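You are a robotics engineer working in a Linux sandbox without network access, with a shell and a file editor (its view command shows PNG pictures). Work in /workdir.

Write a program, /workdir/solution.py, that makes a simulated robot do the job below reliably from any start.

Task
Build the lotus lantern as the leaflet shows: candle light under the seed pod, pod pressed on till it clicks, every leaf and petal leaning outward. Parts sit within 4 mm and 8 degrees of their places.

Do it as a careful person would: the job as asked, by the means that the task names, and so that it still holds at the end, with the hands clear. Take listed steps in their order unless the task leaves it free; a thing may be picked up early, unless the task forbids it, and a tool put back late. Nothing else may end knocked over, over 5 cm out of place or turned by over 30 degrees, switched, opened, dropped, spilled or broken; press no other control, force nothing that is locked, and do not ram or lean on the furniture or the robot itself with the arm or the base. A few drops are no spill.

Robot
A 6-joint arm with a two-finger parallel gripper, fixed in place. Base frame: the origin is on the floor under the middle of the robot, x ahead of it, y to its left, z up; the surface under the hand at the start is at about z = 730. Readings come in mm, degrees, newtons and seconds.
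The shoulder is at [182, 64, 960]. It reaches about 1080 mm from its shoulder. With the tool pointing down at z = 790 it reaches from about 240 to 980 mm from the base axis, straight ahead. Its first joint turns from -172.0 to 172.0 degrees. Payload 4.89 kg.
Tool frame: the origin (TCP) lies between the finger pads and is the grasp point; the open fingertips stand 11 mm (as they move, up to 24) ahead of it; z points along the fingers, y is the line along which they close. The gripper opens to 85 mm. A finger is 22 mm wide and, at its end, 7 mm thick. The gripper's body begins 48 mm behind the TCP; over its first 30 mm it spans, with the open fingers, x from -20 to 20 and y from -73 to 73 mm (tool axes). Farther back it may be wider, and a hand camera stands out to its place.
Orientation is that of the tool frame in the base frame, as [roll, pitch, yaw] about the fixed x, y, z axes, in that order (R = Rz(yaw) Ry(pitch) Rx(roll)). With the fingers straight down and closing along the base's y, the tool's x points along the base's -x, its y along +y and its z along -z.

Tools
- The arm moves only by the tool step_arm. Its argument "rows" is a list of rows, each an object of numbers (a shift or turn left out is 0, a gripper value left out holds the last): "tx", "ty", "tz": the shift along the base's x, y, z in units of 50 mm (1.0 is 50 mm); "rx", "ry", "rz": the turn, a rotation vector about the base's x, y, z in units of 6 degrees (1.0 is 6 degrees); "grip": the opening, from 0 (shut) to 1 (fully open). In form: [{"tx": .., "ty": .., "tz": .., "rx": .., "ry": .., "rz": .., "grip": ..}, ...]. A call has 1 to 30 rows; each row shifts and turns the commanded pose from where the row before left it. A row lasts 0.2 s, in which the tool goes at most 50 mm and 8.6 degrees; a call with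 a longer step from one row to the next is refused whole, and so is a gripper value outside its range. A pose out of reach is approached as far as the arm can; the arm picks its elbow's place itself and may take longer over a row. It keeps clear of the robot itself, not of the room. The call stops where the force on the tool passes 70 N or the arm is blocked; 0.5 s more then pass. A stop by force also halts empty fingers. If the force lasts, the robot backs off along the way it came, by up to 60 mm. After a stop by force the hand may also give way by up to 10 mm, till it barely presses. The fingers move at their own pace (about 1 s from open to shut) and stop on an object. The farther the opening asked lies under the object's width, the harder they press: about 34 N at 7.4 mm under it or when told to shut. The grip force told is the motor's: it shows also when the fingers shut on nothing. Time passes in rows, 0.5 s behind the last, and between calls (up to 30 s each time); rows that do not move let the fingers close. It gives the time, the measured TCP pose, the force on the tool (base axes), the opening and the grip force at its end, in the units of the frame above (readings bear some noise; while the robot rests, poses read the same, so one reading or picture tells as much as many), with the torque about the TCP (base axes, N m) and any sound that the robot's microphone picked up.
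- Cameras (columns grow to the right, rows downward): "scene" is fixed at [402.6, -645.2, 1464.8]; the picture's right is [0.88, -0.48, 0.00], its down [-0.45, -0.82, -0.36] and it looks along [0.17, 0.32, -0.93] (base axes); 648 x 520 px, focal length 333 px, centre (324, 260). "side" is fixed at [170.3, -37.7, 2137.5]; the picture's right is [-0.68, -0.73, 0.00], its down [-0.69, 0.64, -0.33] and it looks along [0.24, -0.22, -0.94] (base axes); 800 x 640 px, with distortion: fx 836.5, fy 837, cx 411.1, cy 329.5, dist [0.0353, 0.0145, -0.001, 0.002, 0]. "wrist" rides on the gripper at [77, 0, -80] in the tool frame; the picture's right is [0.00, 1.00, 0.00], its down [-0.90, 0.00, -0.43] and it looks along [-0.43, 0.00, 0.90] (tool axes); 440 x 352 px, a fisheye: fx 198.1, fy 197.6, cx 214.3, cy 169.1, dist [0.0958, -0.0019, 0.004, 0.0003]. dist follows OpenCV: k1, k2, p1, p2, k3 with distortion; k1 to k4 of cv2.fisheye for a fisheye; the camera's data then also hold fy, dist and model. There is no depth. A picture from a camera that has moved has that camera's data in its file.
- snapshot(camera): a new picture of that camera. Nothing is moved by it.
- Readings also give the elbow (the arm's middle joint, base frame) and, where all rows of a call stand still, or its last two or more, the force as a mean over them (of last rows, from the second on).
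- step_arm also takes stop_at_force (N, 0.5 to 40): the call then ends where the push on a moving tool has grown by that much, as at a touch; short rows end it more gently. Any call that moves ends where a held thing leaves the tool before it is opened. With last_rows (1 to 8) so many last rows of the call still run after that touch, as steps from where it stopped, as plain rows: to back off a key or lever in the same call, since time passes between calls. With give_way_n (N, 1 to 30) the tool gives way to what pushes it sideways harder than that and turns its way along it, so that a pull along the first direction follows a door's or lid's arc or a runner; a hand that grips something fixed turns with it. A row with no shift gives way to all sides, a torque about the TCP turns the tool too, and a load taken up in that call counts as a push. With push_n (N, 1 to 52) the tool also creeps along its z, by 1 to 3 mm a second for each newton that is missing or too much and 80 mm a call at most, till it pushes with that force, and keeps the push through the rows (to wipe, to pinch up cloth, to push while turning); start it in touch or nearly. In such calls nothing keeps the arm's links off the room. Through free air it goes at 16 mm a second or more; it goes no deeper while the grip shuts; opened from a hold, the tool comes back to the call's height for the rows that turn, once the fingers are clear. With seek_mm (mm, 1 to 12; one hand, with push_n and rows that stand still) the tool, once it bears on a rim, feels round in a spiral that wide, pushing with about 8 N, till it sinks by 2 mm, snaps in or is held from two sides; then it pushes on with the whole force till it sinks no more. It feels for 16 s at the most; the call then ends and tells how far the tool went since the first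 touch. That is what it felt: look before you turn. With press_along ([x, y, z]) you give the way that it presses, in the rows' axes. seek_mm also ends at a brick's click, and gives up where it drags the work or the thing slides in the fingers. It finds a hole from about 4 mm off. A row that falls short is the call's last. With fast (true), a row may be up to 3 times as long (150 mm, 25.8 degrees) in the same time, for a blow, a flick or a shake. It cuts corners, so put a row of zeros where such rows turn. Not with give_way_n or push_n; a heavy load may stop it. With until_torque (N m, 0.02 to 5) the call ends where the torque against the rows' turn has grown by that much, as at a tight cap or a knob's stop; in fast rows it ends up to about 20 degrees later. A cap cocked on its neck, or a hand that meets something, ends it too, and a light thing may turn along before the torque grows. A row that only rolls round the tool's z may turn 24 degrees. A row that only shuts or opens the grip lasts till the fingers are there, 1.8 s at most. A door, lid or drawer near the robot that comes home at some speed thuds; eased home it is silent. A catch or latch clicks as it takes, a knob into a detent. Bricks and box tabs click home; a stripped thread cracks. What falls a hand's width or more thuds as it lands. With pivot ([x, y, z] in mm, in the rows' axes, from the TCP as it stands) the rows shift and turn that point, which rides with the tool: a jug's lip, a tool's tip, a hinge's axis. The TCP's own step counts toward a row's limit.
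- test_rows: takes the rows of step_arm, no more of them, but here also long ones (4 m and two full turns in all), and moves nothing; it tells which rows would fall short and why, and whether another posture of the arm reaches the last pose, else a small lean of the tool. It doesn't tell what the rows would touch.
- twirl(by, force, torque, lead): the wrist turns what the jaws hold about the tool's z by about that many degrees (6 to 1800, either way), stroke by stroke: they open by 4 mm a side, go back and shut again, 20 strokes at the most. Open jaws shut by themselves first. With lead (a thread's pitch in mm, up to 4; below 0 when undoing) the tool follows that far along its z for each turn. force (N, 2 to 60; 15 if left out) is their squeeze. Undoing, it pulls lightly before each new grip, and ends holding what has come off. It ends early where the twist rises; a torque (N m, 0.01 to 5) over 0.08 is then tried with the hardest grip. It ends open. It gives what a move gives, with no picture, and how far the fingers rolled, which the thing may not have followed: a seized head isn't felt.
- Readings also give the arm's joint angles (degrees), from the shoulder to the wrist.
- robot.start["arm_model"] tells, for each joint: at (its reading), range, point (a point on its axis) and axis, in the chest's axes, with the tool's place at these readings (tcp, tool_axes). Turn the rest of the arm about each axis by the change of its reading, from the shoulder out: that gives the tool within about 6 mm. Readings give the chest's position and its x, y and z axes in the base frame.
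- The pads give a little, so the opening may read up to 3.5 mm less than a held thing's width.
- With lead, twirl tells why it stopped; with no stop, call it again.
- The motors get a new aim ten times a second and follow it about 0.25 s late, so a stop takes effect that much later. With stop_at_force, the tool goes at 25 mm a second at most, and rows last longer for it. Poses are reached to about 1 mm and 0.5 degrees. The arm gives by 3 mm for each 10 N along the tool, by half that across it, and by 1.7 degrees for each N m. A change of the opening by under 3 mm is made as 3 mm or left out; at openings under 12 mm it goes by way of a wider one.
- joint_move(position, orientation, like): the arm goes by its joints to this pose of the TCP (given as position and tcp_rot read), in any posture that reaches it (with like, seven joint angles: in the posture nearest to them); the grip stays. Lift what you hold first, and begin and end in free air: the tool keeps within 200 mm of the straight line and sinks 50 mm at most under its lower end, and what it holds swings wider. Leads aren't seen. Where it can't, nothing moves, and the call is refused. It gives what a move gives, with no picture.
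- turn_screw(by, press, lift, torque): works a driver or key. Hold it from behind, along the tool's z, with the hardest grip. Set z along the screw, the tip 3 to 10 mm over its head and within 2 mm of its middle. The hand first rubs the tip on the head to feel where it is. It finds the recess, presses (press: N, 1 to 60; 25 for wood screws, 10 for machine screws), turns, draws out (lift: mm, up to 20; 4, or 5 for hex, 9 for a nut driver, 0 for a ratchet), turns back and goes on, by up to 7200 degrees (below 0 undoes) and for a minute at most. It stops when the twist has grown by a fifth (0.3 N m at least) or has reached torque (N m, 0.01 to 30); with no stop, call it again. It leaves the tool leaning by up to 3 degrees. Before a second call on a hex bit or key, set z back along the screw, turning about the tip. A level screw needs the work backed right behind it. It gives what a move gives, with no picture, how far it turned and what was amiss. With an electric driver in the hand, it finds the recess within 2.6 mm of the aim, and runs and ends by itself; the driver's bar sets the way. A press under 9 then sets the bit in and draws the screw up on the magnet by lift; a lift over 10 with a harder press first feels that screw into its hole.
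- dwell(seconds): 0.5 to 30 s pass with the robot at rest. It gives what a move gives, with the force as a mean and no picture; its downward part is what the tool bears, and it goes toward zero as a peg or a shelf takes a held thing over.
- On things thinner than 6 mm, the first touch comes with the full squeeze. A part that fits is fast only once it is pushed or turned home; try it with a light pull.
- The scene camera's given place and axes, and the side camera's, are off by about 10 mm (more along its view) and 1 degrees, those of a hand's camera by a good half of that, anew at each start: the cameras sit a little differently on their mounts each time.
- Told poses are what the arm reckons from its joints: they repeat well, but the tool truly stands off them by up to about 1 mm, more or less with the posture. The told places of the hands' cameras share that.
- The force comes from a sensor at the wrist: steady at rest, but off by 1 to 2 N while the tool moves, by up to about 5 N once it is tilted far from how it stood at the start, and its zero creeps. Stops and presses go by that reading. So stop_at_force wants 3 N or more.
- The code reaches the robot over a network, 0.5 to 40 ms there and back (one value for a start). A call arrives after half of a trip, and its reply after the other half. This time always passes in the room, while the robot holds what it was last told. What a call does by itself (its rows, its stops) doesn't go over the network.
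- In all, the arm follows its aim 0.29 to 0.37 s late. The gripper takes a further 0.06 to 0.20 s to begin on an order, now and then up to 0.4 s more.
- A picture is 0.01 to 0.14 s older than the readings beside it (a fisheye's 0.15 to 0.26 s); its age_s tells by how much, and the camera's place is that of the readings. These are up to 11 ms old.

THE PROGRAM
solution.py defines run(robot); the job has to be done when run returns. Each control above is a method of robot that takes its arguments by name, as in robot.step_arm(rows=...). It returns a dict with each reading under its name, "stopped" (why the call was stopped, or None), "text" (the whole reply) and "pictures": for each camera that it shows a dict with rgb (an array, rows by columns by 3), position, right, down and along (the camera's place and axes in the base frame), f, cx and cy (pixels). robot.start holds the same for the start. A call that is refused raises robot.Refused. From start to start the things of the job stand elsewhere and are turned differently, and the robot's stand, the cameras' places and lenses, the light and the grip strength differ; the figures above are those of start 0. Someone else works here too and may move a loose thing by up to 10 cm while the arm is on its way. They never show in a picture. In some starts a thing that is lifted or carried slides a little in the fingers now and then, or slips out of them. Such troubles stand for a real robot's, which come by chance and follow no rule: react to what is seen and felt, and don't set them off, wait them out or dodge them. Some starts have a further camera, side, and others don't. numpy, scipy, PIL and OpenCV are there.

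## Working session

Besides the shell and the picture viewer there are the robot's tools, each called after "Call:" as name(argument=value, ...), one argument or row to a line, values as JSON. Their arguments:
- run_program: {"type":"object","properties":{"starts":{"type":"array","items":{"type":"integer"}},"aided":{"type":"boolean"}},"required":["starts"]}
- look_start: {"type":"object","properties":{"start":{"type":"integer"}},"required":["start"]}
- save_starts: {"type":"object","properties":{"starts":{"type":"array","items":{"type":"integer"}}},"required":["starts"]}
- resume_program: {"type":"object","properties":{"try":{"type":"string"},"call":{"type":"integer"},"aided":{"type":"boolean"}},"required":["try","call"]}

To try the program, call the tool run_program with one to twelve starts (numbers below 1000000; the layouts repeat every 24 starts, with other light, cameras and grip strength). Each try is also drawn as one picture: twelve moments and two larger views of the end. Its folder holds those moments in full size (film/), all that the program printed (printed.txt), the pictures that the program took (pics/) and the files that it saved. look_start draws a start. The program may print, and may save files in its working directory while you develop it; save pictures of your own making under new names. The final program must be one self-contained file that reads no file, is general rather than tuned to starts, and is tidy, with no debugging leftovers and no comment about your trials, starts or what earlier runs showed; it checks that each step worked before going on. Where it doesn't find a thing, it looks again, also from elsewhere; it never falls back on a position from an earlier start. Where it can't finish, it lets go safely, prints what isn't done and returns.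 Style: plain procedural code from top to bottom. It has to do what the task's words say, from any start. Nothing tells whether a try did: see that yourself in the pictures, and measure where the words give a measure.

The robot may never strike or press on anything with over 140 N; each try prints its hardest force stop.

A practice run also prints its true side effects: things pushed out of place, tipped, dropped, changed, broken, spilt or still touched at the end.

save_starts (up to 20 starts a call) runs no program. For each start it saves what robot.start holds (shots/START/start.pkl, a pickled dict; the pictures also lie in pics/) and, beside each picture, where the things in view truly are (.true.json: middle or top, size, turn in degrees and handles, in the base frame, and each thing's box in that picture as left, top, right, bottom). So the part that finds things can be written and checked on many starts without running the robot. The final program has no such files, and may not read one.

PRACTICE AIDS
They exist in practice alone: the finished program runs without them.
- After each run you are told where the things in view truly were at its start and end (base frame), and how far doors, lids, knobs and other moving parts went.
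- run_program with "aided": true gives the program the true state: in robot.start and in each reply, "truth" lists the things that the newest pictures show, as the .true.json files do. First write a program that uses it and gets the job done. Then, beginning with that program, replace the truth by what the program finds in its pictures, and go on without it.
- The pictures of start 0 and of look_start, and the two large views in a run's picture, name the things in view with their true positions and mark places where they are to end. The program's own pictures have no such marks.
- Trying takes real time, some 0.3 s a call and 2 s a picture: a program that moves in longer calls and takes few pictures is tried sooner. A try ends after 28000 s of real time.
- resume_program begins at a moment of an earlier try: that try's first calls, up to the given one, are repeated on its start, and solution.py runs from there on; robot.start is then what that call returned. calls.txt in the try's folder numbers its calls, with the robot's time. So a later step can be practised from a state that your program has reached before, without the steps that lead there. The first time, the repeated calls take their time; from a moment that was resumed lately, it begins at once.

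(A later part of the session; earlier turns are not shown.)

```bash
cd /workdir && wc -l src/*.py dev/hooks.py && cat src/a_geometry.py src/b_arm.py src/c_shapes.py
```

```text
   105 src/a_geometry.py
    95 src/b_arm.py
   189 src/c_shapes.py
   162 src/d_vision.py
   327 src/e_find.py
   420 src/f_plan.py
   288 src/g_look.py
   345 src/h_work.py
    91 dev/hooks.py
  2022 total
"""Builds the lotus lantern: candle light, seed pod, four leaves, eight pink and six white petals.

Lengths are mm, angles degrees, forces N. A pose is a 4 x 4 matrix in the robot's base frame.
"""
import cv2
import numpy as np
from scipy.interpolate import CubicSpline
from scipy.spatial import Delaunay, cKDTree
from scipy.spatial.transform import Rotation

UP = np.array([0.0, 0.0, 1.0])


# ---------------------------------------------------------------- poses

def shift(x=0.0, y=0.0, z=0.0):
    pose = np.eye(4)
    pose[:3, 3] = x, y, z
    return pose


def turn(x=0.0, y=0.0, z=0.0):
    """The turn about a rotation vector."""
    pose = np.eye(4)
    pose[:3, :3] = cv2.Rodrigues(np.radians([float(x), float(y), float(z)]))[0]
    return pose


def inverse(pose):
    return np.linalg.inv(pose)


def apply(pose, points):
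    return np.asarray(points, float) @ pose[:3, :3].T + pose[:3, 3]


def unit(vectors):
    return vectors / (np.linalg.norm(vectors, axis=-1, keepdims=True) + 1e-12)


def heading(vector):
    return np.degrees(np.arctan2(vector[1], vector[0]))


def turn_between(a, b):
    return np.degrees(cv2.Rodrigues(b[:3, :3] @ a[:3, :3].T)[0][:, 0])


def about(point, motion):
    """The motion, with its turn made about a point."""
    return shift(*point) @ motion @ shift(*-np.asarray(point, float))


def gap(a, b, points):
    """How far apart two poses put the same points, at the most."""
    return np.linalg.norm(apply(a, points) - apply(b, points), axis=-1).max()


def circle(radius, z, count):
    angle = np.arange(count) * 2 * np.pi / count
    return np.c_[radius * np.cos(angle), radius * np.sin(angle), np.full(count, float(z))]


def grid(*axes):
    return np.stack(np.meshgrid(*axes, indexing="ij"), -1).reshape(-1, len(axes)).astype(float)


# ---------------------------------------------------------------- cameras

def make_view(picture):
    """A picture with its camera's pose; the camera's x is right, y down and z along the view."""
    pose = shift(*picture["position"])
    pose[:3, :3] = Rotation.from_matrix(np.c_[picture["right"], picture["down"], picture["along"]]).as_matrix()
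    return {"rgb": np.asarray(picture["rgb"]), "pose": pose, "dist": picture.get("dist"),
            "fisheye": picture.get("model") == "fisheye",
            "focal": (float(picture["f"]), float(picture.get("fy", picture["f"]))),
            "centre": (float(picture["cx"]), float(picture["cy"]))}


def project(view, points, pose=None):
    """Pixels (column, row) of points in the base frame."""
    pose = (view["pose"] if pose is None else pose).astype(points.dtype)
    x, y, depth = pose[:3, :3].T @ (points.reshape(-1, 3).T - pose[:3, 3:])
    radius, k = np.sqrt(x * x + y * y) + 1e-6, view["dist"]
    if view["fisheye"]:
        angle = np.arctan2(radius, depth)
        a2 = angle * angle
        scale = angle * (1 + a2 * (k[0] + a2 * (k[1] + a2 * (k[2] + a2 * k[3])))) / radius
    else:
        scale = 1 / np.maximum(depth, 1.0)
        if k is not None:
            r2 = np.minimum((radius * scale) ** 2, 2.0)
            scale = scale * (1 + r2 * (k[0] + r2 * (k[1] + r2 * k[4])))
    pixels = [flat * scale * focal + centre for flat, focal, centre in zip((x, y), view["focal"], view["centre"])]
    return np.stack(pixels, -1).reshape(points.shape[:-1] + (2,))


def sample(image, pixels):
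    """The image's values at pixels, zero outside it."""
    flat = np.clip(pixels.reshape(-1, 2), -9, 9999).astype(np.float32)
    count = len(flat)
    padded = np.zeros((-(-count // 512) * 512 or 512, 2), np.float32)
    padded[:count] = flat
    values = cv2.remap(image, padded.reshape(-1, 512, 2), None, cv2.INTER_LINEAR)
    return values.reshape((-1,) + image.shape[2:])[:count].reshape(pixels.shape[:-1] + image.shape[2:])


# ---------------------------------------------------------------- arm

AXIS = np.array([60.0, 0.0, 960.0])  # where the axes of the first two joints meet
UPPER_ARM, FOREARM, SIDESTEP, WRIST, HAND = 425.0, 392.2, 134.0, 100.0, 242.0
JOINT_LOW = np.array([-165.0, -60.0, 6.0, -60.0, 20.0, -177.0])
JOINT_HIGH = np.array([165.0, 105.0, 150.0, 195.0, 160.0, 177.0])


def posture(tools):
    """For tool poses: the joint angles, their least room to the limits, and the bends of the arm."""
    along, centre = tools[..., :3, 2], tools[..., :3, 3] - HAND * tools[..., :3, 2] - AXIS
    spread = np.hypot(centre[..., 0], centre[..., 1])
    q1 = np.arctan2(centre[..., 1], centre[..., 0]) - np.arcsin(SIDESTEP / np.maximum(spread, SIDESTEP))
    out = np.stack([np.cos(q1), np.sin(q1), 0 * q1], -1)
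    side = np.cross(UP, out)
    link = unit(np.cross(along, side))
    wrist = centre - WRIST * link
    far, high = (wrist * out).sum(-1), wrist[..., 2]
    q3 = np.arccos(np.clip((far ** 2 + high ** 2 - UPPER_ARM ** 2 - FOREARM ** 2) / (2 * UPPER_ARM * FOREARM), -1, 1))
    q2 = np.arctan2(far, high) - np.arctan2(FOREARM * np.sin(q3), UPPER_ARM + FOREARM * np.cos(q3))
    q4 = q2 + q3 + np.arctan2(link[..., 2], (link * out).sum(-1))
    q5 = np.arccos(np.clip((along * side).sum(-1), -1, 1))
    q6 = np.arctan2((link * tools[..., :3, 1]).sum(-1), -(link * tools[..., :3, 0]).sum(-1))
    angles = np.degrees(np.stack([q1, q2, q3, q4, q5, q6], -1))
    room = np.minimum(np.minimum(angles - JOINT_LOW, JOINT_HIGH - angles).min(-1), (spread - 230) / 5)
    room = room - np.maximum(np.hypot(far, high) - UPPER_ARM - FOREARM, 0)
    elbow = UPPER_ARM * (out * np.sin(q2)[..., None] + UP * np.cos(q2)[..., None])
    return angles, room, np.stack([elbow, wrist - SIDESTEP * side, wrist, centre], -2) + AXIS


def take_reading(job, reply):
    tool = shift(*reply["position"])
    tool[:3, :3] = Rotation.from_euler("xyz", reply["tcp_rot"], degrees=True).as_matrix()
    job.update(tool=tool, width=reply["gripper_width"], text=reply.get("text", ""),
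               force=np.array(reply.get("mean force", reply["contact_force"]), float))


def send(job, poses, opening=None, rest=0, **options):
    """Moves through the poses, a row each. Tells whether all rows were carried out."""
    poses = list(poses)
    poses += [poses[-1] if poses else job["aim"]] * rest
    for first in range(0, len(poses), 30):
        rows = []
        for pose in poses[first:first + 30]:
            step = np.r_[(pose[:3, 3] - job["aim"][:3, 3]) / 50, turn_between(job["aim"], pose) / 6]
            rows.append(dict(zip(("tx", "ty", "tz", "rx", "ry", "rz"), np.round(step, 6).tolist())))
            job["aim"] = pose
        if opening is not None:
            rows[0]["grip"] = float(np.clip(opening / 85, 0, 1))
        reply = job["robot"].step_arm(rows=rows, **options)
        take_reading(job, reply)
        if reply["stopped"] or "out of reach" in reply["text"] or gap(job["aim"], job["tool"], circle(50, 0, 3)) > 25:
            job["aim"] = job["tool"]
            return False
    return True


def line(start, goal, step=30.0, swing=7.5):
    """Poses along the straight way to the goal."""
    way, twist = goal[:3, 3] - start[:3, 3], turn_between(start, goal)
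    count = int(max(1, np.ceil(np.linalg.norm(way) / step), np.ceil(np.linalg.norm(twist) / swing)))
    return [shift(*way * k / count) @ about(start[:3, 3], turn(*twist * k / count)) @ start
            for k in range(1, count + 1)]


def sweep(start, goal, bow):
    """Poses along a way that bows to one side; the hand spins the way round that the wrist's last joint allows."""
    ends = []
    for pose in (start, goal):
        axis = np.cross(-UP, pose[:3, 2])
        lean = unit(axis) * np.degrees(np.arctan2(np.linalg.norm(axis), -pose[2, 2]))
        facing = heading((turn(*-lean) @ pose)[:3, 0])
        angles = posture(pose)[0]
        facing += 360 * np.round((angles[0] + 180 - angles[5] - facing) / 360)
        ends.append(np.r_[pose[:3, 3], lean, facing])
    change = ends[1] - ends[0]
    count = int(max(1, np.ceil(np.linalg.norm(change[:3]) * np.hypot(1, np.pi * bow) / 46),
                    np.ceil(np.linalg.norm(change[3:]) / 8.2)))
    while True:
        values = np.linspace(*ends, count + 1)
        values[:, :3] += np.outer(bow * np.sin(np.linspace(0, np.pi, count + 1)), np.cross(UP, change[:3]))
        poses = [shift(*v[:3]) @ turn(*v[3:6]) @ turn(z=v[6]) @ turn(x=180) for v in values]
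        if max(np.linalg.norm(turn_between(a, b)) for a, b in zip(poses, poses[1:])) < 8.5:
            return np.array(poses)
        count += 1


def move(job, goal, step=30.0, **options):
    return send(job, line(job["aim"], goal, step), **options)


def set_grip(job, opening):
    return send(job, [], opening=opening, rest=1)


# ---------------------------------------------------------------- shapes

TABLE = 729.7
SOCKET_DEPTH = 14.0
RING_TOP = 50.0  # the height of the ring in the base's middle; the candle goes into it and the pod over it
DEPTHS = {"candle": 10.0, "pod": 12.0, "green": SOCKET_DEPTH, "pink": SOCKET_DEPTH, "white": SOCKET_DEPTH}
SAG = 3.0  # how far a petal tips outward in its socket
# The base's rings of sockets: count, radius, heading of the first, height of their mouths.
RINGS = {"green": (4, 78.0, 22.5, 30.0), "pink": (8, 56.0, 0.0, 42.0), "white": (6, 34.0, 30.0, 54.0)}
COUNTS = {"candle": 1, "pod": 1, "green": 4, "pink": 8, "white": 6}  # in the leaflet's order
RACKS = "pink rack", "white rack", "green rack"
TAB = (2.35, 6.85, 26.0)  # half its thickness, half its width, its length
WIRE = 0.8  # the radius of the wire round a blade
LEAFLET_HALF_WIDTH, LEAFLET_LENGTH, LEAFLET_LEAN = 211.0, 305.0, 30.0
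STAND_TO_WALL = 1065.0  # the wall closes the bench at the end away from the other kit
TIERS = ((91.0, 15.0), (68.0, 28.0), (46.0, 40.0))


def finger_tip(width):
    """How far the fingertips stand ahead of the TCP."""
    return np.sqrt(56.8 ** 2 - (width / 2 - 5.4) ** 2) - 32.0


def hand_pieces(width):
    """One half of the hand as convex pieces: half their breadth along the tool's x, and their y-z outline."""
    y, z = width / 2, finger_tip(width)
    return [(11.0, np.array([(y, z), (y + 7, z), (y + 7, z - 38), (y, z - 38)])),
            (9.0, np.array([(y + 7, z - 6), (y + 13, z - 6), (y + 13, z - 38), (y + 7, z - 38)])),
            (10.5, np.array([(y + 7, z - 31), (y + 14, z - 31), (y + 29.5, z - 46), (y + 2, z - 46)])),
            (19.5, np.array([(y + 3, z - 40), (y + 13, z - 42), (24, -82), (5, -76)])),
            (13.5, np.array([(y + 2, z - 45), (y + 27, z - 45), (y + 32, z - 50), (69 + y / 8, -84), (10, -88)])),
            (38.0, np.array([(0, -63), (22, -63), (42, -90), (42, -160), (0, -160)]))]


def corners(piece):
    half, outline = piece
    return np.vstack([np.c_[np.full(len(outline), x), outline] for x in (-half, half)])


def block(low, high, pitch):
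    """Points on the faces of a box."""
    points = grid(*[np.linspace(a, b, int(np.ceil((b - a) / pitch)) + 1) for a, b in zip(low, high)])
    return points[(np.isclose(points, low) | np.isclose(points, high)).any(1)]


def drum(radius, low, high, pitch):
    """Points on the side and the top of an upright cylinder."""
    rings = [(radius, z) for z in np.linspace(low, high, int((high - low) / pitch) + 2)]
    rings += [(r, high) for r in np.arange(radius - pitch, 0, -pitch)]
    return np.vstack([circle(r, z, int(2 * np.pi * r / pitch) + 2) for r, z in rings])


def petal_shape(colour, root, lean, length, half_widths, rim_bow, rib_bow, rest_tilt):
    """A petal in its own frame: the origin at the tab's end, z up the tab, and leaning toward x."""
    blade = shift(root[0], 0, root[1]) @ turn(y=lean)
    half_width = CubicSpline([0, .04, .12, .25, .42, .6, .78, .92, 1], half_widths + [0.3])

    def on_blade(along, across):
        along, across = np.broadcast_arrays(along, across)
        rim = 4 * along * (1 - along) * np.polyval(rim_bow, 2 * along - 1)
        rib = 4 * along * (1 - along) * np.polyval(rib_bow[:3], 2 * along - 1) + rib_bow[3]
        return apply(blade, np.stack([rib + (rim - rib) * across ** 2, across * half_width(along), along * length], -1))

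    def curve(along, across):
        points = on_blade(along, across)
        tangents = unit(on_blade(along + 0.001, across) - points)
        outward = points - on_blade(along, across - np.copysign(0.1, across))
        return np.array([points, tangents, unit(np.cross(np.cross(tangents, outward), tangents))])

    fine = np.linspace(0, 1, 201)
    widest = fine[half_width(fine).argmax()]
    steps = np.linspace(0.17, 0.985, 24) ** 1.5
    rim = curve(np.r_[steps, steps], np.repeat([1.0, -1.0], 24))
    sheet = np.vstack([on_blade(along, np.linspace(-1, 1, int(half_width(along) / 1.6) + 2))
                       for along in np.linspace(0, 1, int(length / 2.8))])
    skin = on_blade(*grid(np.linspace(0.2, 0.8, 4), [-0.5, 0.5]).T)
    tab = block((-TAB[0], -TAB[1], 0), TAB, 30)
    outward = np.repeat([(0, -1, 0), (0, 1, 0), (0, 0, -1)], [6, 6, 4], axis=0)
    face = np.vstack([grid(TAB[:1], [-TAB[1], TAB[1]], np.linspace(2, 20, 6)), grid(TAB[:1], [-4.5, -1.5, 1.5, 4.5], [0])])
    centre = on_blade(widest, 1.0) * (1, 0, 1)
    return {"centre": centre, "grip": centre, "width": 2 * half_width(widest) + 0.2, "rest": turn(y=rest_tilt),
            "overturned": turn(y=-90 - lean), "flip": about(centre, turn(*180 * blade[:3, 2])),
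            "rim": rim, "rib": curve(np.linspace(0.12, 0.9, 12), 0.0),
            "tab": np.array([face, np.cross((1, 0, 0), outward), outward]),
            "cloud": np.vstack([sheet, block(tab[0], TAB, 3.6)]), "hulls": [np.vstack([rim[0], sheet[::7]]), tab],
            "pattern": [(colour, 1.0, np.vstack([skin, (rim[0] - 3 * rim[2])[1::3]])),
                        (colour, -0.6, (rim[0] + 2.5 * rim[2])[2::3]),
                        ("edge", 0.5, np.vstack([rim[0][::4], on_blade(np.linspace(0.15, 0.85, 6), 0.0)])),
                        ("edge", -0.3, skin),
                        ("pale", 0.3, grid([0], [-4, 4], [3, 11, 19])),
                        ("pale", -0.1, np.array([(0, 11, 6), (0, -11, 6), (0, 0, -5)]))]}


def round_shape(colour, body, top, grip_height):
    """A round part that stands on its frame's origin: a body and a top, each by its radius and the height of its end."""
    (radius, height), widest = body, max(body[0], top[0])
    return {"centre": height / 2 * UP, "grip": grip_height * UP, "width": 2 * widest, "rest": np.eye(4),
            "hulls": [np.vstack([circle(r, z, 36) for z in ends]) for r, *ends in ((*body, 0), (*top, height))],
            "cloud": np.vstack([drum(radius, 0, height, 3.0), drum(top[0], height, top[1], 2.7)]),
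            "pattern": [(colour, 1.2, np.vstack([circle(0.72 * radius, share * height, 8) for share in (.1, .55, 1)])),
                        (colour, -0.8, np.vstack([circle(radius + 5, -2, 10), circle(widest + 5, grip_height + 6, 10)]))]}


def rack_shape(half_width, first, pitch, count, rows):
    sockets = grid(first + pitch * np.arange(count), rows, [0])
    cloud = [block((-142, -half_width, z), (142, half_width, z), pitch) for z, pitch in ((12, 2.8), (6, 6.0))]
    cloud += [socket + block((-5.7, -10.3, 12), (5.7, 10.3, 26), 3.6) for socket in sockets]
    border = np.vstack([grid(np.linspace(-.9, .9, 8), [-1, 1], [1]), grid([-1, 1], [-.6, 0, .6], [1])])
    return {"centre": np.zeros(3), "cloud": np.vstack(cloud),
            "hulls": [socket + block((-5.7, -10.3, 12), (5.7, 10.3, 26), 30) for socket in sockets],
            "pattern": [("dark", 1.0, np.vstack([socket + grid([-3.5, 3.5], [-8, 8], [22]) for socket in sockets])),
                        ("dark", -0.5, np.vstack([socket + grid([-14, 14], [-17, 17], [16]) for socket in sockets])),
                        ("board", 1.0, border * (138, half_width - 4, 12)),
                        ("board", -1.0, border * (147, half_width + 5, 8))]}


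def stand_shape():
    """The other kit's stand: two rails with three loose wire hoops on them."""
    def hoops(extra, pitch):
        return np.vstack([circle(r + extra, 32, int(6.3 * r / pitch)) + (x, 0, 0) for x, r in ((-79, 69), (-79, 40), (79, 56))])

    return {"centre": np.zeros(3),
            "cloud": np.vstack([block((-152, -31, 0), (152, 31, 34), 4.0), hoops(4, 2.5) + 2 * UP, hoops(4, 2.5) - 3 * UP]),
            "pattern": [("pale", 1.0, hoops(0, 16)), ("pale", -1.0, np.vstack([hoops(-8, 32), hoops(8, 32)]))]}


def leaflet_shape():
    """A leaflet stands like a tent; its frame lies in the middle of its front edge, with x to the back."""
    half, face = LEAFLET_HALF_WIDTH, turn(y=LEAFLET_LEAN)
    front = apply(face, block((0, -half, 0), (0, half, LEAFLET_LENGTH), 6.0))
    sides = np.eye(4), shift(2 * front[:, 0].max()) @ turn(z=180)
    margins = [np.vstack([grid([0], np.linspace(-.9, .9, 14) * half, [inset]),
                          grid([0], [inset - half, half - inset], np.linspace(20, 140, 5))]) for inset in (4, 20, -4, -20)]
    return {"centre": np.zeros(3), "cloud": np.vstack([apply(side, front) for side in sides]),
            "hulls": [apply(side @ face, corner + block((0, 0, 0), (0, half / 3, 75), 40)) for side in sides
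                      for corner in grid([0], np.arange(-3, 3) * half / 3, [0, 75, 150])],
            "pattern": [("white", 1.0, apply(face, np.vstack(margins[:2]))),
                        ("white", -1.0, apply(face, np.vstack(margins[2:])))]}


def seat(kind, number):
    """The place of a part in the lantern, in the frame of the lantern's base."""
    if kind not in RINGS:
        return shift(z=RING_TOP - DEPTHS[kind])
    count, radius, first, top = RINGS[kind]
    return turn(z=first + 360 * number / count) @ shift(radius, 0, top - SOCKET_DEPTH)


def socket_edges():
    """Points on the edges of the base's golden rims, the way along them and the way out of the gold."""
    points, outward = [], []
    for kind, ring in RINGS.items():
        for number in range(ring[0]):
            mouth = seat(kind, number) @ shift(z=SOCKET_DEPTH)
            for x, y, sign in ((5.7, 10.25, 1), (2.85, 7.3, -1), (-5.7, -10.25, -1), (-2.85, -7.3, 1)):
                points.append(apply(mouth, [(x, -.6 * y, 0), (x, 0, 0), (x, .6 * y, 0), (-.3 * x, y, 0), (.3 * x, y, 0)]))
                outward.append(sign * mouth[:3, [0, 0, 0, 1, 1]].T)
    for radius, sign in ((15.5, 1), (11.4, -1)):
        points.append(circle(radius, RING_TOP, 24))
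        outward.append(circle(sign, 0, 24))
    return np.vstack(points), np.cross(UP, np.vstack(outward)), np.vstack(outward)


def base_cloud():
    tiers = [drum(radius, top - 14, top, 3.6) for radius, top in TIERS] + [drum(15.5, 40, RING_TOP, 3.6)]
    socket = block((-5.7, -10.3, 0), (5.7, 10.3, SOCKET_DEPTH), 3.6)
    return np.vstack(tiers + [apply(seat(kind, k), socket) for kind in RINGS for k in range(RINGS[kind][0])])


SOCKET_EDGES = socket_edges()
SHAPES = {
    "green": petal_shape("green", (-0.75, 26.2), 63.65, 64.84, [5.08, 9.63, 15.8, 22.67, 27.52, 26.96, 20.09, 9.93],
                         [-0.69, -0.4, -1.94], [-0.64, -0.7, 2.48, 1.38], 43.0),
    "pink": petal_shape("pink", (-1.35, 25.9), 39.08, 85.47, [4.94, 11.09, 18.15, 24.3, 27.26, 25.1, 17.97, 8.77],
                        [-0.88, 0.46, 3.77], [-0.87, -0.93, 7.34, 2.19], 58.0),
    "white": petal_shape("white", (-1.6, 25.5), 18.93, 76.06, [4.91, 9.32, 14.29, 18.62, 20.61, 19.04, 13.79, 6.8],
                         [-0.94, 0.23, 4.93], [0.35, -0.6, 8.07, 1.19], 72.0),
    "candle": round_shape("red", (11.1, 25.3), (2.8, 39.0), 22.0),
    "pod": round_shape("yellow", (18.5, 49.0), (22.3, 56.0), 53.0),
    "base": {"centre": np.zeros(3), "cloud": base_cloud()},
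    "leaflet": leaflet_shape(),
    "stand": stand_shape(),
    "wall": {"centre": np.zeros(3), "cloud": block((-520, 0, 0), (400, 0, 560), 8.0)},
    "pink rack": rack_shape(70, -115, 72.0, 4, [-40, 40]),
    "white rack": rack_shape(28, -122, 49.3, 6, [0]),
    "green rack": rack_shape(30, -116, 70.0, 4, [0]),
}
```

```bash
cd /workdir && cat src/d_vision.py src/e_find.py
```

```text
# ---------------------------------------------------------------- pictures

def tones(rgb):
    """Logarithmic magenta-to-green, blue-to-red and brightness: light and colour casts only shift them."""
    mix = np.array([[1, -2, 1], [-1, 0, 1], [0, 1, 0]], np.float32)
    return np.log(rgb.astype(np.float32) + 10) @ mix.T


def ramp(values, low, high):
    return np.clip((values - low) / (high - low), 0, 1)


def mount(job, view):
    """Places a wrist picture by the tool's pose, and marks the pixels that the hand leaves clear."""
    view["pose"] = view["tool"] @ job["eye"]
    lit = cv2.blur(view["rgb"].max(2), (5, 5)) > 6
    clear = cv2.erode(lit.astype(np.uint8), np.ones((9, 9)), borderValue=0)
    for piece in hand_pieces(view["width"]):
        for side in (1, -1):
            pixels = project(view, corners(piece) * (1, side, 1), job["eye"])
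            cv2.fillConvexPoly(clear, cv2.convexHull(np.round(pixels).astype(np.int32)), 0)
    view["clear"] = cv2.erode(clear, np.ones((5, 5)))
    return view


def cross_lines(view, points, tangents, outward):
    """For points of an outline: their pixels, the way out across it, and its pixels per mm along x, y and z."""
    pixels = project(view, points + np.vstack([np.zeros(3), np.eye(3) * 0.1])[:, None])
    slopes = np.moveaxis(pixels[1:] - pixels[0], 0, -1) * 10
    along = unit(np.einsum("nij,nj->ni", slopes, tangents))
    normals = along[:, ::-1] * (1, -1)
    rates = np.einsum("ni,nij->nj", normals, slopes)
    sign = np.sign((rates * outward).sum(1))[:, None]
    return pixels[0], normals * sign, rates * sign


def profiles(view, pixels, normals, offsets):
    """The colours at offsets along each normal."""
    spots = (pixels[:, None] + normals[:, None] * offsets[..., None]).astype(np.float32)
    if not spots.size:
        return np.zeros(spots.shape[:2] + (3,), np.float32)
    return cv2.remap(view["rgb"], spots, None, cv2.INTER_CUBIC).astype(np.float32)


def peaks(scores, offsets):
    """Where each row of scores is highest, between the steps, and how high."""
    best = np.clip(scores.argmax(1), 1, len(offsets) - 2)
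    before, top, after = (scores[np.arange(len(best)), best + k] for k in (-1, 0, 1))
    between = np.clip(0.5 * (after - before) / np.maximum(2 * top - before - after, 1e-6), -1, 1)
    return offsets[best] + between * (offsets[1] - offsets[0]), top * (top >= np.maximum(before, after))


def motion_rows(points, rates, centre):
    """How a small shift and a turn about the centre move outline points across the outline."""
    return np.c_[rates, np.radians(np.cross(points - centre, rates))]


def solve(rows, misses, weights, noise, held_rows, held_misses):
    """The step that best makes up for the misses; those far beyond the noise count for little."""
    step = np.zeros(rows.shape[1])
    for _ in range(4):
        trust = weights / (1 + ((misses - rows @ step) / noise) ** 2)
        step = np.linalg.solve((rows.T * trust) @ rows + held_rows.T @ held_rows,
                               (rows.T * trust) @ misses + held_rows.T @ held_misses)
    return step


def nudge(pose, centre, step):
    return shift(*step[:3]) @ about(centre, turn(*step[3:6])) @ pose


# ---------------------------------------------------------------- the base

def top_view(view, image, middle, half, pitch):
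    """The image laid on the level square about a point, and the places of its cells."""
    steps = np.arange(-half, half + 0.1, pitch)
    cells = (middle + grid(steps, steps, [0])).reshape(len(steps), len(steps), 3)
    return sample(image, project(view, cells)), cells


def spot_base(views, middle, half, count):
    """Likely places of the base: green discs of its size with plain bench around them."""
    radius = np.hypot(*np.mgrid[-30:31, -30:31]) * 4
    disc, band = radius < 86, (radius > 96) & (radius < 120)
    total = 0
    for view in views:
        rgb, cells = top_view(view, view["rgb"], np.r_[middle[:2], TABLE + 18], half, 4.0)
        tone, lit = tones(rgb), rgb.sum(2) > 45
        tone -= np.median(tone[lit & (np.linalg.norm(cells - middle, axis=2) < 600)], axis=0)
        green = lit & (tone[..., 1] - tone[..., 0] > 0.6) & (tone[..., 0] < -0.2)
        score = cv2.filter2D(green.astype(np.float32), -1, disc / disc.sum() - band / band.sum(), borderType=0)
        total = total + score * (2 if view["fisheye"] else 1)
    places = []
    for _ in range(count):
        places.append(cells[np.unravel_index(total.argmax(), total.shape)] - 18 * UP)
        total[np.linalg.norm(cells - places[-1], axis=2) < 150] = -9
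    return places


def goldness(rgb):
    return rgb[..., 0].astype(np.float32) - 0.5 * rgb[..., 2].astype(np.float32)


def guess_base(view, place, reach):
    """The pose near a place that lays the most socket rims on gold."""
    points, _, outward = SOCKET_EDGES
    gold = np.log(np.maximum(goldness(view["rgb"]), 0) + 25)
    gold = cv2.GaussianBlur(gold, (0, 0), 1.2) - cv2.GaussianBlur(gold, (0, 0), 5)
    pose = shift(*place)
    for span, pitch, angles in ((reach, 2.5, np.arange(0, 180, 3.0)), (2.1, 0.7, np.arange(-3, 3.1, 0.75))):
        steps = np.arange(-span, span + 0.1, pitch)
        offsets = grid(steps, steps, [0])
        scores = np.array([sample(gold, project(view, apply(pose @ turn(z=angle), (points - 1.4 * outward)[::3])
                                                + offsets[:, None])).mean(1) for angle in angles])
        angle, offset = np.unravel_index(scores.argmax(), scores.shape)
        pose = shift(*offsets[offset]) @ pose @ turn(z=angles[angle])
    return pose


def rim_edges(view, base, reach):
    """The golden rims' edges in a picture: model points, their rates, how far off they are seen, and weights."""
    points, tangents, outward = SOCKET_EDGES
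    points = apply(base, points)
    pixels, normals, rates = cross_lines(view, points, tangents @ base[:3, :3].T, outward @ base[:3, :3].T)
    offsets = np.arange(-reach - 0.5, reach + 0.6, 0.25)
    gold = goldness(profiles(view, pixels, normals, offsets))
    misses, strength = peaks(gold[:, :-4] - gold[:, 4:], offsets[2:-2])
    return points, rates, misses, ramp(strength, 6, 20) * sample(view["clear"], pixels)


def first_base(job, views, place):
    """Finds the base in each picture by itself, and takes the pose that most of them agree on."""
    guesses = [guess_base(view, place, 25) for view in views]
    doubled = np.exp(2j * np.radians([heading(guess[:3, 0]) for guess in guesses]))
    usual = doubled[np.abs(doubled[:, None] - doubled).sum(1).argmin()]
    middle = np.median([guess[:3, 3] for guess in guesses], axis=0)
    job["base"] = shift(*middle) @ turn(z=np.degrees(np.angle(usual)) / 2)
    return [guess if guess[:3, 0] @ job["base"][:3, 0] > 0 else guess @ turn(z=180) for guess in guesses]


def calibrate(job, views, guesses=()):
    """Fits the base's pose and the wrist camera's mounting to the pictures. Tells how well they agree."""
    held, moved = np.diag([.01, .01, 2, 30, 30, .01, .2, .2, .2, 1, 1, 1]), np.zeros(12)
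    for reach in (10.0,) * bool(guesses) + (2.5, 2.5, 2.5, 1.5, 1.5, 1.5):
        rows, misses, weights = [], [], []
        points = apply(job["base"], SOCKET_EDGES[0])
        for number, view in enumerate(views):
            seen, rates, miss, weight = rim_edges(view, guesses[number] if reach > 5 else job["base"], min(reach, 2.5))
            own = motion_rows(apply(inverse(view["pose"]), points), rates @ view["pose"][:3, :3], 0)
            rows.append(np.c_[motion_rows(points, rates, job["base"][:3, 3]), -own])
            misses.append(miss + ((seen - points) * rates).sum(1))
            weights.append(weight * (np.abs(seen - points).max() < 25))
        misses, weights = np.concatenate(misses), np.concatenate(weights)
        step = solve(np.vstack(rows), misses, weights, 0.3 * reach, held, -held @ moved)
        moved += step
        job["base"] = nudge(job["base"], job["base"][:3, 3], step)
        job["eye"] = job["eye"] @ shift(*step[6:9]) @ turn(*step[9:])
        for view in views:
            view["pose"] = view["tool"] @ job["eye"]
    return np.mean(weights * (np.abs(misses) < 0.6))


# ---------------------------------------------------------------- finding things

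WOOD = np.array([140.0, 106.0, 78.0])  # the bench's colour in neutral light
SURE, LIKELY = 1.1, 0.8  # merits with which a part counts as found
TINTS = {"green": (-0.7, 1.0, -0.3), "pink": (0.6, -1.2, 0.6), "white": (-0.6, 0.0, 1.0),
         "candle": (0.7, -1.2, 0.3), "pod": (0.0, 0.7, -0.9)} | dict.fromkeys(RACKS, (-0.2, 0.0, 0.0))


def measure_wood(job, views):
    """The bench's colour around the base; all other colours are judged against it."""
    spots = apply(job["base"], np.vstack([circle(radius, 0, 90) for radius in range(110, 300, 20)]))
    colours = [sample(view["rgb"], project(view, spots))[sample(view["clear"], project(view, spots)) > 0] for view in views]
    job["wood"] = np.median(tones(np.vstack(colours)), axis=0)
    job["balance"] = (WOOD / np.median(np.vstack(colours), axis=0)).astype(np.float32)


def read_colours(job, view):
    """Adds a map for each colour: 100 where the picture has it, -100 where it hasn't, 0 where it can't tell."""
    magenta, blue, light = np.moveaxis(tones(cv2.GaussianBlur(view["rgb"], (0, 0), 0.6)) - job["wood"], -1, 0)
    wood = ramp(np.abs(magenta), 0.16, 0.08) * ramp(np.abs(blue), 0.26, 0.16) * ramp(light, -0.9, -0.6)
    bench = light[wood * view["clear"] > 0.9]
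    light = light - (np.percentile(bench, 45) if len(bench) > 2000 else 0)
    pale = ramp(blue, 0.13, 0.26) * ramp(np.abs(magenta - 0.05), 0.3, 0.15) * ramp(light, -0.65, -0.35)
    shares = {"green": ramp(magenta - 0.5 * light, -0.5, -0.9) * ramp(blue - 0.5 * magenta, 0.35, 0.5),
              "pink": ramp(magenta, 0.11, 0.24) * ramp(blue, -0.35, -0.15) * ramp(light, -1.0, -0.7),
              "white": pale * ramp(np.abs(magenta - 0.05), 0.2, 0.1) * ramp(light, -0.35, -0.05),
              "yellow": ramp(magenta, -0.12, -0.25) * ramp(blue - 0.5 * magenta, 0.36, 0.24) * ramp(light, -1.0, -0.7),
              "red": ramp(magenta, 0.2, 0.4) * ramp(blue, -0.03, -0.15),
              "dark": ramp(light, -0.3, -0.7) * ramp(np.abs(magenta), 0.4, 0.2),
              "board": 0.5 + wood * np.clip(light - 0.1, -0.5, 0.5), "wood": wood, "pale": pale,
              "edge": cv2.blur(ramp(cv2.morphologyEx(light, cv2.MORPH_GRADIENT, np.ones((3, 3))), 0.04, 0.16), (3, 3))}
    view["maps"] = {name: ((200 * share - 100) * view["clear"]).astype(np.int16) for name, share in shares.items()}
    return view


def motions(steps):
    """Many motions at once, each from a shift and a rotation vector."""
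    poses = np.tile(np.eye(4), (len(steps), 1, 1))
    poses[:, :3, :3] = Rotation.from_rotvec(steps[:, 3:], degrees=True).as_matrix()
    poses[:, :3, 3] = steps[:, :3]
    return poses


def apply_all(poses, points):
    return points @ np.swapaxes(poses[..., :3, :3], -1, -2) + poses[..., None, :3, 3]


def best_views(views, point, count):
    """The pictures that show a place nearest and most freely."""
    around = point + circle(28, 0, 8)
    worth = np.array([sample(view["clear"], project(view, around)).mean() ** 2
                      / np.linalg.norm(view["pose"][:3, 3] - point) for view in views])
    return [views[k] for k in np.argsort(-worth)[:min(count, max(3, np.sum(worth > 0.3 * worth.max())))]]


def likeness(views, shape, poses):
    """For each pose, how well the thing's pattern of colours lies on the pictures: 1 at the best."""
    total, pattern = np.zeros(len(poses)), shape["pattern"]
    for colour, weight, points in pattern:
        points = apply_all(poses, points).astype(np.float32)
        for view in views:
            total += weight * sample(view["maps"][colour], project(view, points)).mean(1)
    return total / (100 * max(len(views), 1) * sum(abs(weight) for _, weight, _ in pattern))


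def oddness(shape, poses, base):
    """How unlikely it is that a part rests like that: sunk into the bench, in the air beside the lantern, or oddly tipped."""
    lowest = apply_all(poses, np.vstack([hull[::1 + len(hull) // 16] for hull in shape["hulls"]]))[..., 2].min(1) - TABLE
    upright = np.maximum(poses[:, 2, :3] @ shape["rest"][2, :3], poses[:, 2, 2])
    aside = ramp(np.linalg.norm(poses[:, :2, 3] - base[:2, 3], axis=1), 120, 170)
    return ramp(lowest, -1, -40) + 0.04 * ramp(lowest, 2, 12) + aside * ramp(lowest, 16, 200) + 0.08 * ramp(upright, 1, 0)


def search(views, shape, poses, spread, keep, base=None):
    """Improves the most likely of the poses by ever smaller random steps. Gives poses and scores, the best first."""
    chance = np.random.default_rng(1)

    def rate(trials):
        return likeness(views, shape, trials) - (0 if base is None else oddness(shape, trials, base))

    scores, marks, chosen = rate(poses), apply_all(poses, shape["cloud"][::len(shape["cloud"]) // 8]), []
    for _ in range(keep):
        chosen.append(scores.argmax())
        scores[np.abs(marks - marks[chosen[-1]]).max((1, 2)) < 8 * spread[0]] -= 9
    poses = poses[chosen]
    for size in 0.8 ** np.arange(10):
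        steps = chance.normal(size=(24, 6)) * spread * size
        steps = np.vstack([steps, -steps])
        centres = np.array([shift(*apply(pose, shape["centre"])) for pose in poses])
        trials = centres[:, None] @ motions(steps) @ (inverse(centres) @ poses)[:, None]
        order = np.argsort(-rate(trials.reshape(-1, 4, 4)).reshape(keep, -1), axis=1)
        poses = centres @ motions(np.array([.35, .25, .17, .13, .1]) @ steps[order[:, :5]]) @ inverse(centres) @ poses
    scores = rate(poses)
    return poses[np.argsort(-scores)], np.sort(scores)[::-1]


def level_poses(frame, xs, ys, angles):
    return frame @ motions(grid(xs, ys, [0], [0], [0], angles))


def thing(kind, pose, **more):
    cloud = apply(pose, SHAPES[kind]["cloud"])
    return {"kind": kind, "pose": pose, "cloud": cloud, "tree": cKDTree(cloud),
            "centre": apply(pose, SHAPES[kind]["centre"]), **more}


def find_bench(job, views):
    """The frame of the work place: at the base, with x toward the leaflet. Tells how well the leaflet is seen."""
    poses = np.vstack([level_poses(job["base"] @ turn(z=angle), np.arange(100, 320, 12), np.arange(-120, 121, 30), [0])
                       for angle in range(0, 360, 6)])
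    poses, scores = search(views, SHAPES["leaflet"], poses, (5, 12, 0, 0, 0, 2), 3)
    job["bench"] = shift(*job["base"][:3, 3]) @ turn(z=heading(poses[0][:3, 0]))
    job["fixtures"] = [thing("leaflet", poses[0])]
    return scores[0]


def find_fixture(views, kind, poses):
    """A fixed thing, at or near the best of many poses."""
    scores = np.zeros(len(poses))
    _, patches = np.unique(np.round((poses[:, :2, 3] - poses[0, :2, 3]) / 120), axis=0, return_inverse=True)
    for patch in range(patches.max() + 1):
        within = patches.ravel() == patch
        scores[within] = likeness(best_views(views, poses[within, :3, 3].mean(0), 5), SHAPES[kind], poses[within])
    poses = poses[np.argsort(-scores)[:100]]
    poses, _ = search(best_views(views, poses[0][:3, 3], 8), SHAPES[kind], poses, (3, 4, 0, 0, 0, 1.2), 4)
    return thing(kind, poses[0])


def find_fixtures(job, views):
    """The leaflet, the leaflet and the stand of the kit beside it, the wall, and the three racks."""
    leaflet, bench = job["fixtures"][0]["pose"], job["bench"]
    theirs = find_fixture(views, "leaflet", level_poses(leaflet, [0], np.r_[-900:-440:15, 440:900:15], [0]))
    side = np.sign(apply(inverse(bench), theirs["centre"])[1])
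    stand = find_fixture(views, "stand", level_poses(bench, np.arange(-60, 61, 3), side * np.arange(380, 580, 3), [0]))
    wall = thing("wall", stand["pose"] @ shift(y=-side * STAND_TO_WALL))
    job["fixtures"] = [find_fixture(views, "leaflet", leaflet[None]), theirs, stand, wall]
    poses = level_poses(bench, np.arange(-100, 101, 7), np.arange(-420, 421, 10), np.arange(-12, 13, 4))
    for kind in RACKS:
        for other in job["fixtures"]:
            poses = poses[other["tree"].query(poses[:, :3, 3], distance_upper_bound=25)[0] > 25]
        job["fixtures"].append(find_fixture(views, kind, poses))


def find_table(job, views):
    """The bare places on the bench this side of the other kit, and the stretch of the bench that they span."""
    cells, theirs = grid(np.arange(-560, 480, 8), np.arange(-680, 681, 8), [0]), job["fixtures"][2]["centre"]
    cells = apply(job["bench"], cells[cells[:, 1] / apply(inverse(job["bench"]), theirs)[1] < 1.05]).astype(np.float32)
    job["bare"] = cKDTree(cells[chart(views, cells, ["wood"])[0] > 0.2])
    job["table"] = Delaunay(cv2.convexHull(job["bare"].data[:, :2].astype(np.float32))[:, 0])


def silhouette(view, corners, pitch):
    """Points along the outline of a convex body in a picture, with the ways along it and out of it."""
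    ends = corners[cv2.convexHull(project(view, corners).astype(np.float32), returnPoints=False)[:, 0]]
    ways = np.roll(ends, -1, 0) - ends
    lengths = np.linalg.norm(ways, axis=1)
    marks = np.arange(pitch / 2, lengths.sum(), pitch)
    side = np.searchsorted(np.cumsum(lengths), marks)
    points = ends[side] + unit(ways[side]) * (marks - (np.cumsum(lengths) - lengths)[side])[:, None]
    outward = unit(np.cross(ways[side], points - view["pose"][:3, 3]))
    return points, unit(ways[side]), outward * np.sign(((points - corners.mean(0)) * outward).sum(1))[:, None]


def beside(view, points, corners, margin):
    """Which of the points show outside a convex body's outline, by some pixels."""
    outline = cv2.convexHull(project(view, corners).astype(np.float32))
    return np.array([cv2.pointPolygonTest(outline, pixel, True) < -margin for pixel in project(view, points)], bool)


def unhidden(view, points, others):
    """Which of the points no other thing hides from the camera; others is a tree of those things' points."""
    clear = sample(view["clear"], project(view, points)) > 0
    if others is None:
        return clear
    rays = points[:, None] + unit(view["pose"][:3, 3] - points)[:, None] * np.arange(4, 100, 4.0)[:, None]
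    return clear & np.isinf(others.query(rays, distance_upper_bound=2.8)[0]).all(1)


def edges(job, view, kind, pose, reach, others):
    """A part's edges in a picture: model points, their rates, how far off they are seen, weights, and their sort."""
    shape, camera = SHAPES[kind], apply(inverse(pose), view["pose"][:3, 3])
    if kind in RINGS:
        tab = shape["tab"] * (np.sign(camera[0]), 1, 1)
        free = beside(view, apply(pose, tab[0]), apply(pose, shape["rim"][0]), 2)
        lines = {"tab": tab[:, (tab[2] @ unit(camera) < 0.15) & free], "rim": shape["rim"], "rib": shape["rib"]}
        lines = {sort: (apply(pose, each[0]), *each[1:] @ pose[:3, :3].T) for sort, each in lines.items()}
    else:
        hulls = [apply(pose, hull) for hull in shape["hulls"]]
        outlines = [np.array(silhouette(view, hull, 3.5)) for hull in hulls]
        lines = {"solid": np.hstack([each[:, beside(view, each[0], other, 1)] for each, other in zip(outlines, hulls[::-1])])}
    points, tangents, outward = (np.vstack(each) for each in zip(*lines.values()))
    sorts = np.repeat(list(lines), [len(each[0]) for each in lines.values()])
    pixels, normals, rates = cross_lines(view, points, tangents, outward)
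    scale = np.linalg.norm(rates, axis=1)
    shown = unhidden(view, points, others) & ((rates * outward).sum(1) > 0.3 * scale)
    offsets, wire = np.arange(-reach, reach + 0.1, 0.25), (WIRE * scale * (sorts == "rim"))[:, None]

    def colours(extra):
        return profiles(view, pixels, normals, offsets + extra) * job["balance"]

    inner, outer = colours(-wire - 0.6) - colours(-wire + 0.6), colours(wire - 0.6) - colours(wire + 0.6)
    paler = np.maximum(outer @ TINTS["white"], 0)
    left, right = colours(-1.3), colours(1.3)
    # From close by, the wire round a white blade shows both its edges.
    both = np.sqrt(np.linalg.norm(outer, axis=2) * 0.3 + paler) + ramp(wire, 1, 1.25) * np.sqrt(np.linalg.norm(inner, axis=2) * 0.11)
    scores = {"solid": inner @ TINTS[kind],
              "tab": np.linalg.norm(outer, axis=2) * 0.4 + paler,
              "rim": both ** 2 if kind == "white" else inner @ TINTS[kind] + 0.3 * paler,
              "rib": 0.4 * (np.linalg.norm(2 * colours(0) - left - right, axis=2) - np.linalg.norm(left - right, axis=2))}
    scores = np.select([(sorts == sort)[:, None] for sort in scores], list(scores.values()))
    misses, strength = peaks(scores * (1 - 0.35 * (offsets / reach) ** 2), offsets)
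    misses -= np.where(sorts == "rim", -0.29 if kind == "white" else 0.07, 0.08 * (sorts == "tab"))
    return [each[shown] for each in (points, rates, misses, ramp(strength, 3, 10), sorts)]


def refine(job, views, kind, pose, others=None, reaches=(3.0, 2.0, 1.5, 1.5), prior=None):
    """Fits a part's edges to the pictures. Gives its pose and the share of its edges that are seen where they belong."""
    held, moved = np.diag([.1, .1, .1, .1, .1, .1]) if prior is None else prior, np.zeros(6)
    for reach in reaches:
        found = [edges(job, view, kind, pose, reach, others) for view in views]
        points, rates, misses, weights, sorts = (np.concatenate(each) for each in zip(*found))
        centre = apply(pose, SHAPES[kind]["centre"])
        rows = motion_rows(points, rates, centre)
        step = solve(rows, misses, weights, 0.25 * reach, held, -held @ moved)
        pose, moved = nudge(pose, centre, step), moved + step
    agreed = weights * ramp(np.abs(misses - rows @ step), 0.9, 0.4)
    return pose, agreed.sum() / max(len(agreed), (35 if kind in RINGS else 15) * min(len(views), 3))


def without(views, things, kind):
    """The pictures, blank where known things could be taken for a kind of part. Blades of other colours can't."""
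    hulls = [apply(each["pose"], hull) for each in things
             for hull in SHAPES[each["kind"]]["hulls"][each["kind"] in RINGS and each["kind"] != kind:]]
    colours, rest = {colour for colour, _, _ in SHAPES[kind]["pattern"]}, []
    for view in views:
        mask = np.zeros_like(view["clear"])
        for hull in hulls:
            if ((hull - view["pose"][:3, 3]) @ view["pose"][:3, 2]).min() > 0:
                cv2.fillConvexPoly(mask, cv2.convexHull(np.round(project(view, hull)).astype(np.int32)), 1)
        mask = cv2.dilate(mask, np.ones((3, 3))) > 0
        maps = {colour: np.where(mask, np.int16(-10), view["maps"][colour]) for colour in colours if mask.any()}
        rest.append(dict(view, maps=view["maps"] | maps))
    return rest


def tree_near(things, point, reach):
    clouds = [other["cloud"][np.abs(other["cloud"] - point).max(1) < reach] for other in things]
    return cKDTree(np.vstack(clouds + [np.zeros(3)]), balanced_tree=False)


def lying_poses(kind, place, count, scatter=4.0):
    """Random ways for a part to lie or stand with its middle near a place."""
    shape, chance = SHAPES[kind], np.random.default_rng(2)
    if kind in RINGS:
        ways = [(shape["rest"], 4), (shape["rest"], 20), (shape["rest"], 20), (shape["rest"], 45), (np.eye(4), 3),
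                (shape["overturned"], 4), (shape["overturned"], 35)]
    else:
        ways = [(np.eye(4), 0), (turn(y=90), 5)]
    poses = []
    for attitude, wobble in ways:
        steps = chance.normal(size=(count, 6)) * (1, 1, 1.5, 0, 0, 0) * scatter
        steps[:, 5] = np.arange(count) * 360 / count
        poses.append(motions(steps) @ motions(chance.normal(size=(count, 6)) * (0, 0, 0, wobble, wobble, 0)) @ attitude)
    return shift(*place) @ np.vstack(poses) @ shift(*-shape["centre"])


def chart(views, cells, colours):
    """For each colour, how much the pictures agree that the places have it: from -1 (not, or unseen) to 1."""
    sums, weights = -25, 0.25
    for view in views:
        pixels = project(view, cells)
        weight = np.minimum(330 / np.linalg.norm(cells - view["pose"][:3, 3].astype(np.float32), axis=-1), 1) ** 3
        sums = sums + weight * np.array([sample(view["maps"][colour], pixels) for colour in colours])
        weights = weights + weight * sample(view["clear"], pixels)
    return sums / (100 * weights)


def fit_part(job, views, kind, place, others):
    """The best pose for a part near a place, and its merit: its likeness plus the share of its edges that are seen."""
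    shape = SHAPES[kind]
    poses, scores = search(views[:4], shape, lying_poses(kind, place, 300, 7.0), (2.5, 2.5, 2.5, 8, 8, 8), 6, job["base"])
    centre = apply(poses[0], shape["centre"])
    poses = np.vstack([poses, lying_poses(kind, centre, 200, 2.5)])
    poses, scores = search(views, shape, poses, (1.5, 1.5, 1.5, 6, 6, 6), 5, job["base"])
    fits = [refine(job, views, kind, pose, others) for pose in poses[scores > scores[0] - 0.08][:4]]
    if kind in RINGS:
        fits.append(refine(job, views, kind, max(fits, key=lambda fit: fit[1])[0] @ shape["flip"], others))
    poses, qualities = (np.array(each) for each in zip(*fits))
    merits = likeness(views, shape, poses) - oddness(shape, poses, job["base"]) + qualities
    return poses[merits.argmax()], merits.max()


def find_parts(job, views, known, middle, half, least):
    """Adds to the known parts those that show with the least merit, in a rectangle about a place on the bench."""
    parts = list(known)
    if len(parts) == sum(COUNTS.values()):
        return parts
    axes = [np.arange(-h, h + 1, 6.0) for h in half] + [np.r_[6:80:11, 88:140:16]]
    frame = shift(*middle[:2], TABLE) @ turn(z=heading(job["bench"][:3, 0]))
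    cells = apply(frame, grid(*axes)).astype(np.float32).reshape(*map(len, axes), 3)
    possible = job["table"].find_simplex(cells[..., :2]) >= 0
    for leaflet in job["fixtures"][:2]:
        x, y, _ = np.moveaxis(apply(inverse(leaflet["pose"] @ turn(y=LEAFLET_LEAN)), cells), -1, 0)
        possible &= (x < -3 - 10 * (cells[..., 2] > TABLE + 20)) | (np.abs(y) > LEAFLET_HALF_WIDTH)
    possible &= (cells[..., 2] < TABLE + 90) | (np.linalg.norm(cells[..., :2] - job["base"][:2, 3], axis=-1) < 150)
    for kind, count in COUNTS.items():
        wanted, found = count - sum(part["kind"] == kind for part in parts), []
        if wanted <= 0:
            continue
        colour = SHAPES[kind]["pattern"][0][0]
        hints = without(views, parts + job["fixtures"][:2] * (kind == "white"), kind)
        shares = cv2.GaussianBlur(chart(hints, cells, [colour])[0], (0, 0), SHAPES[kind]["width"] / 30)
        shares[~possible] = -1
        trials = 0
        while shares.max() > -0.3 and trials < 2 * wanted + 3 and sum(part["merit"] > SURE for part in found) < wanted:
            place = cells[np.unravel_index(shares.argmax(), shares.shape)].astype(float)
            shares[np.linalg.norm((cells - place) * (1, 1, 0.7), axis=-1) < 20] = -1
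            near = without(best_views(views, place, 6), parts + found, kind)
            if chart(near, place + circle(6, 0, 6), [colour]).mean() > -0.05:
                trials += 1
                pose, merit = fit_part(job, near, kind, place, tree_near(parts + found + job["fixtures"], place, 130))
                if merit > least:
                    found.append(thing(kind, pose, merit=merit))
        parts += sorted(found, key=lambda part: -part["merit"])[:wanted]
    return parts
```

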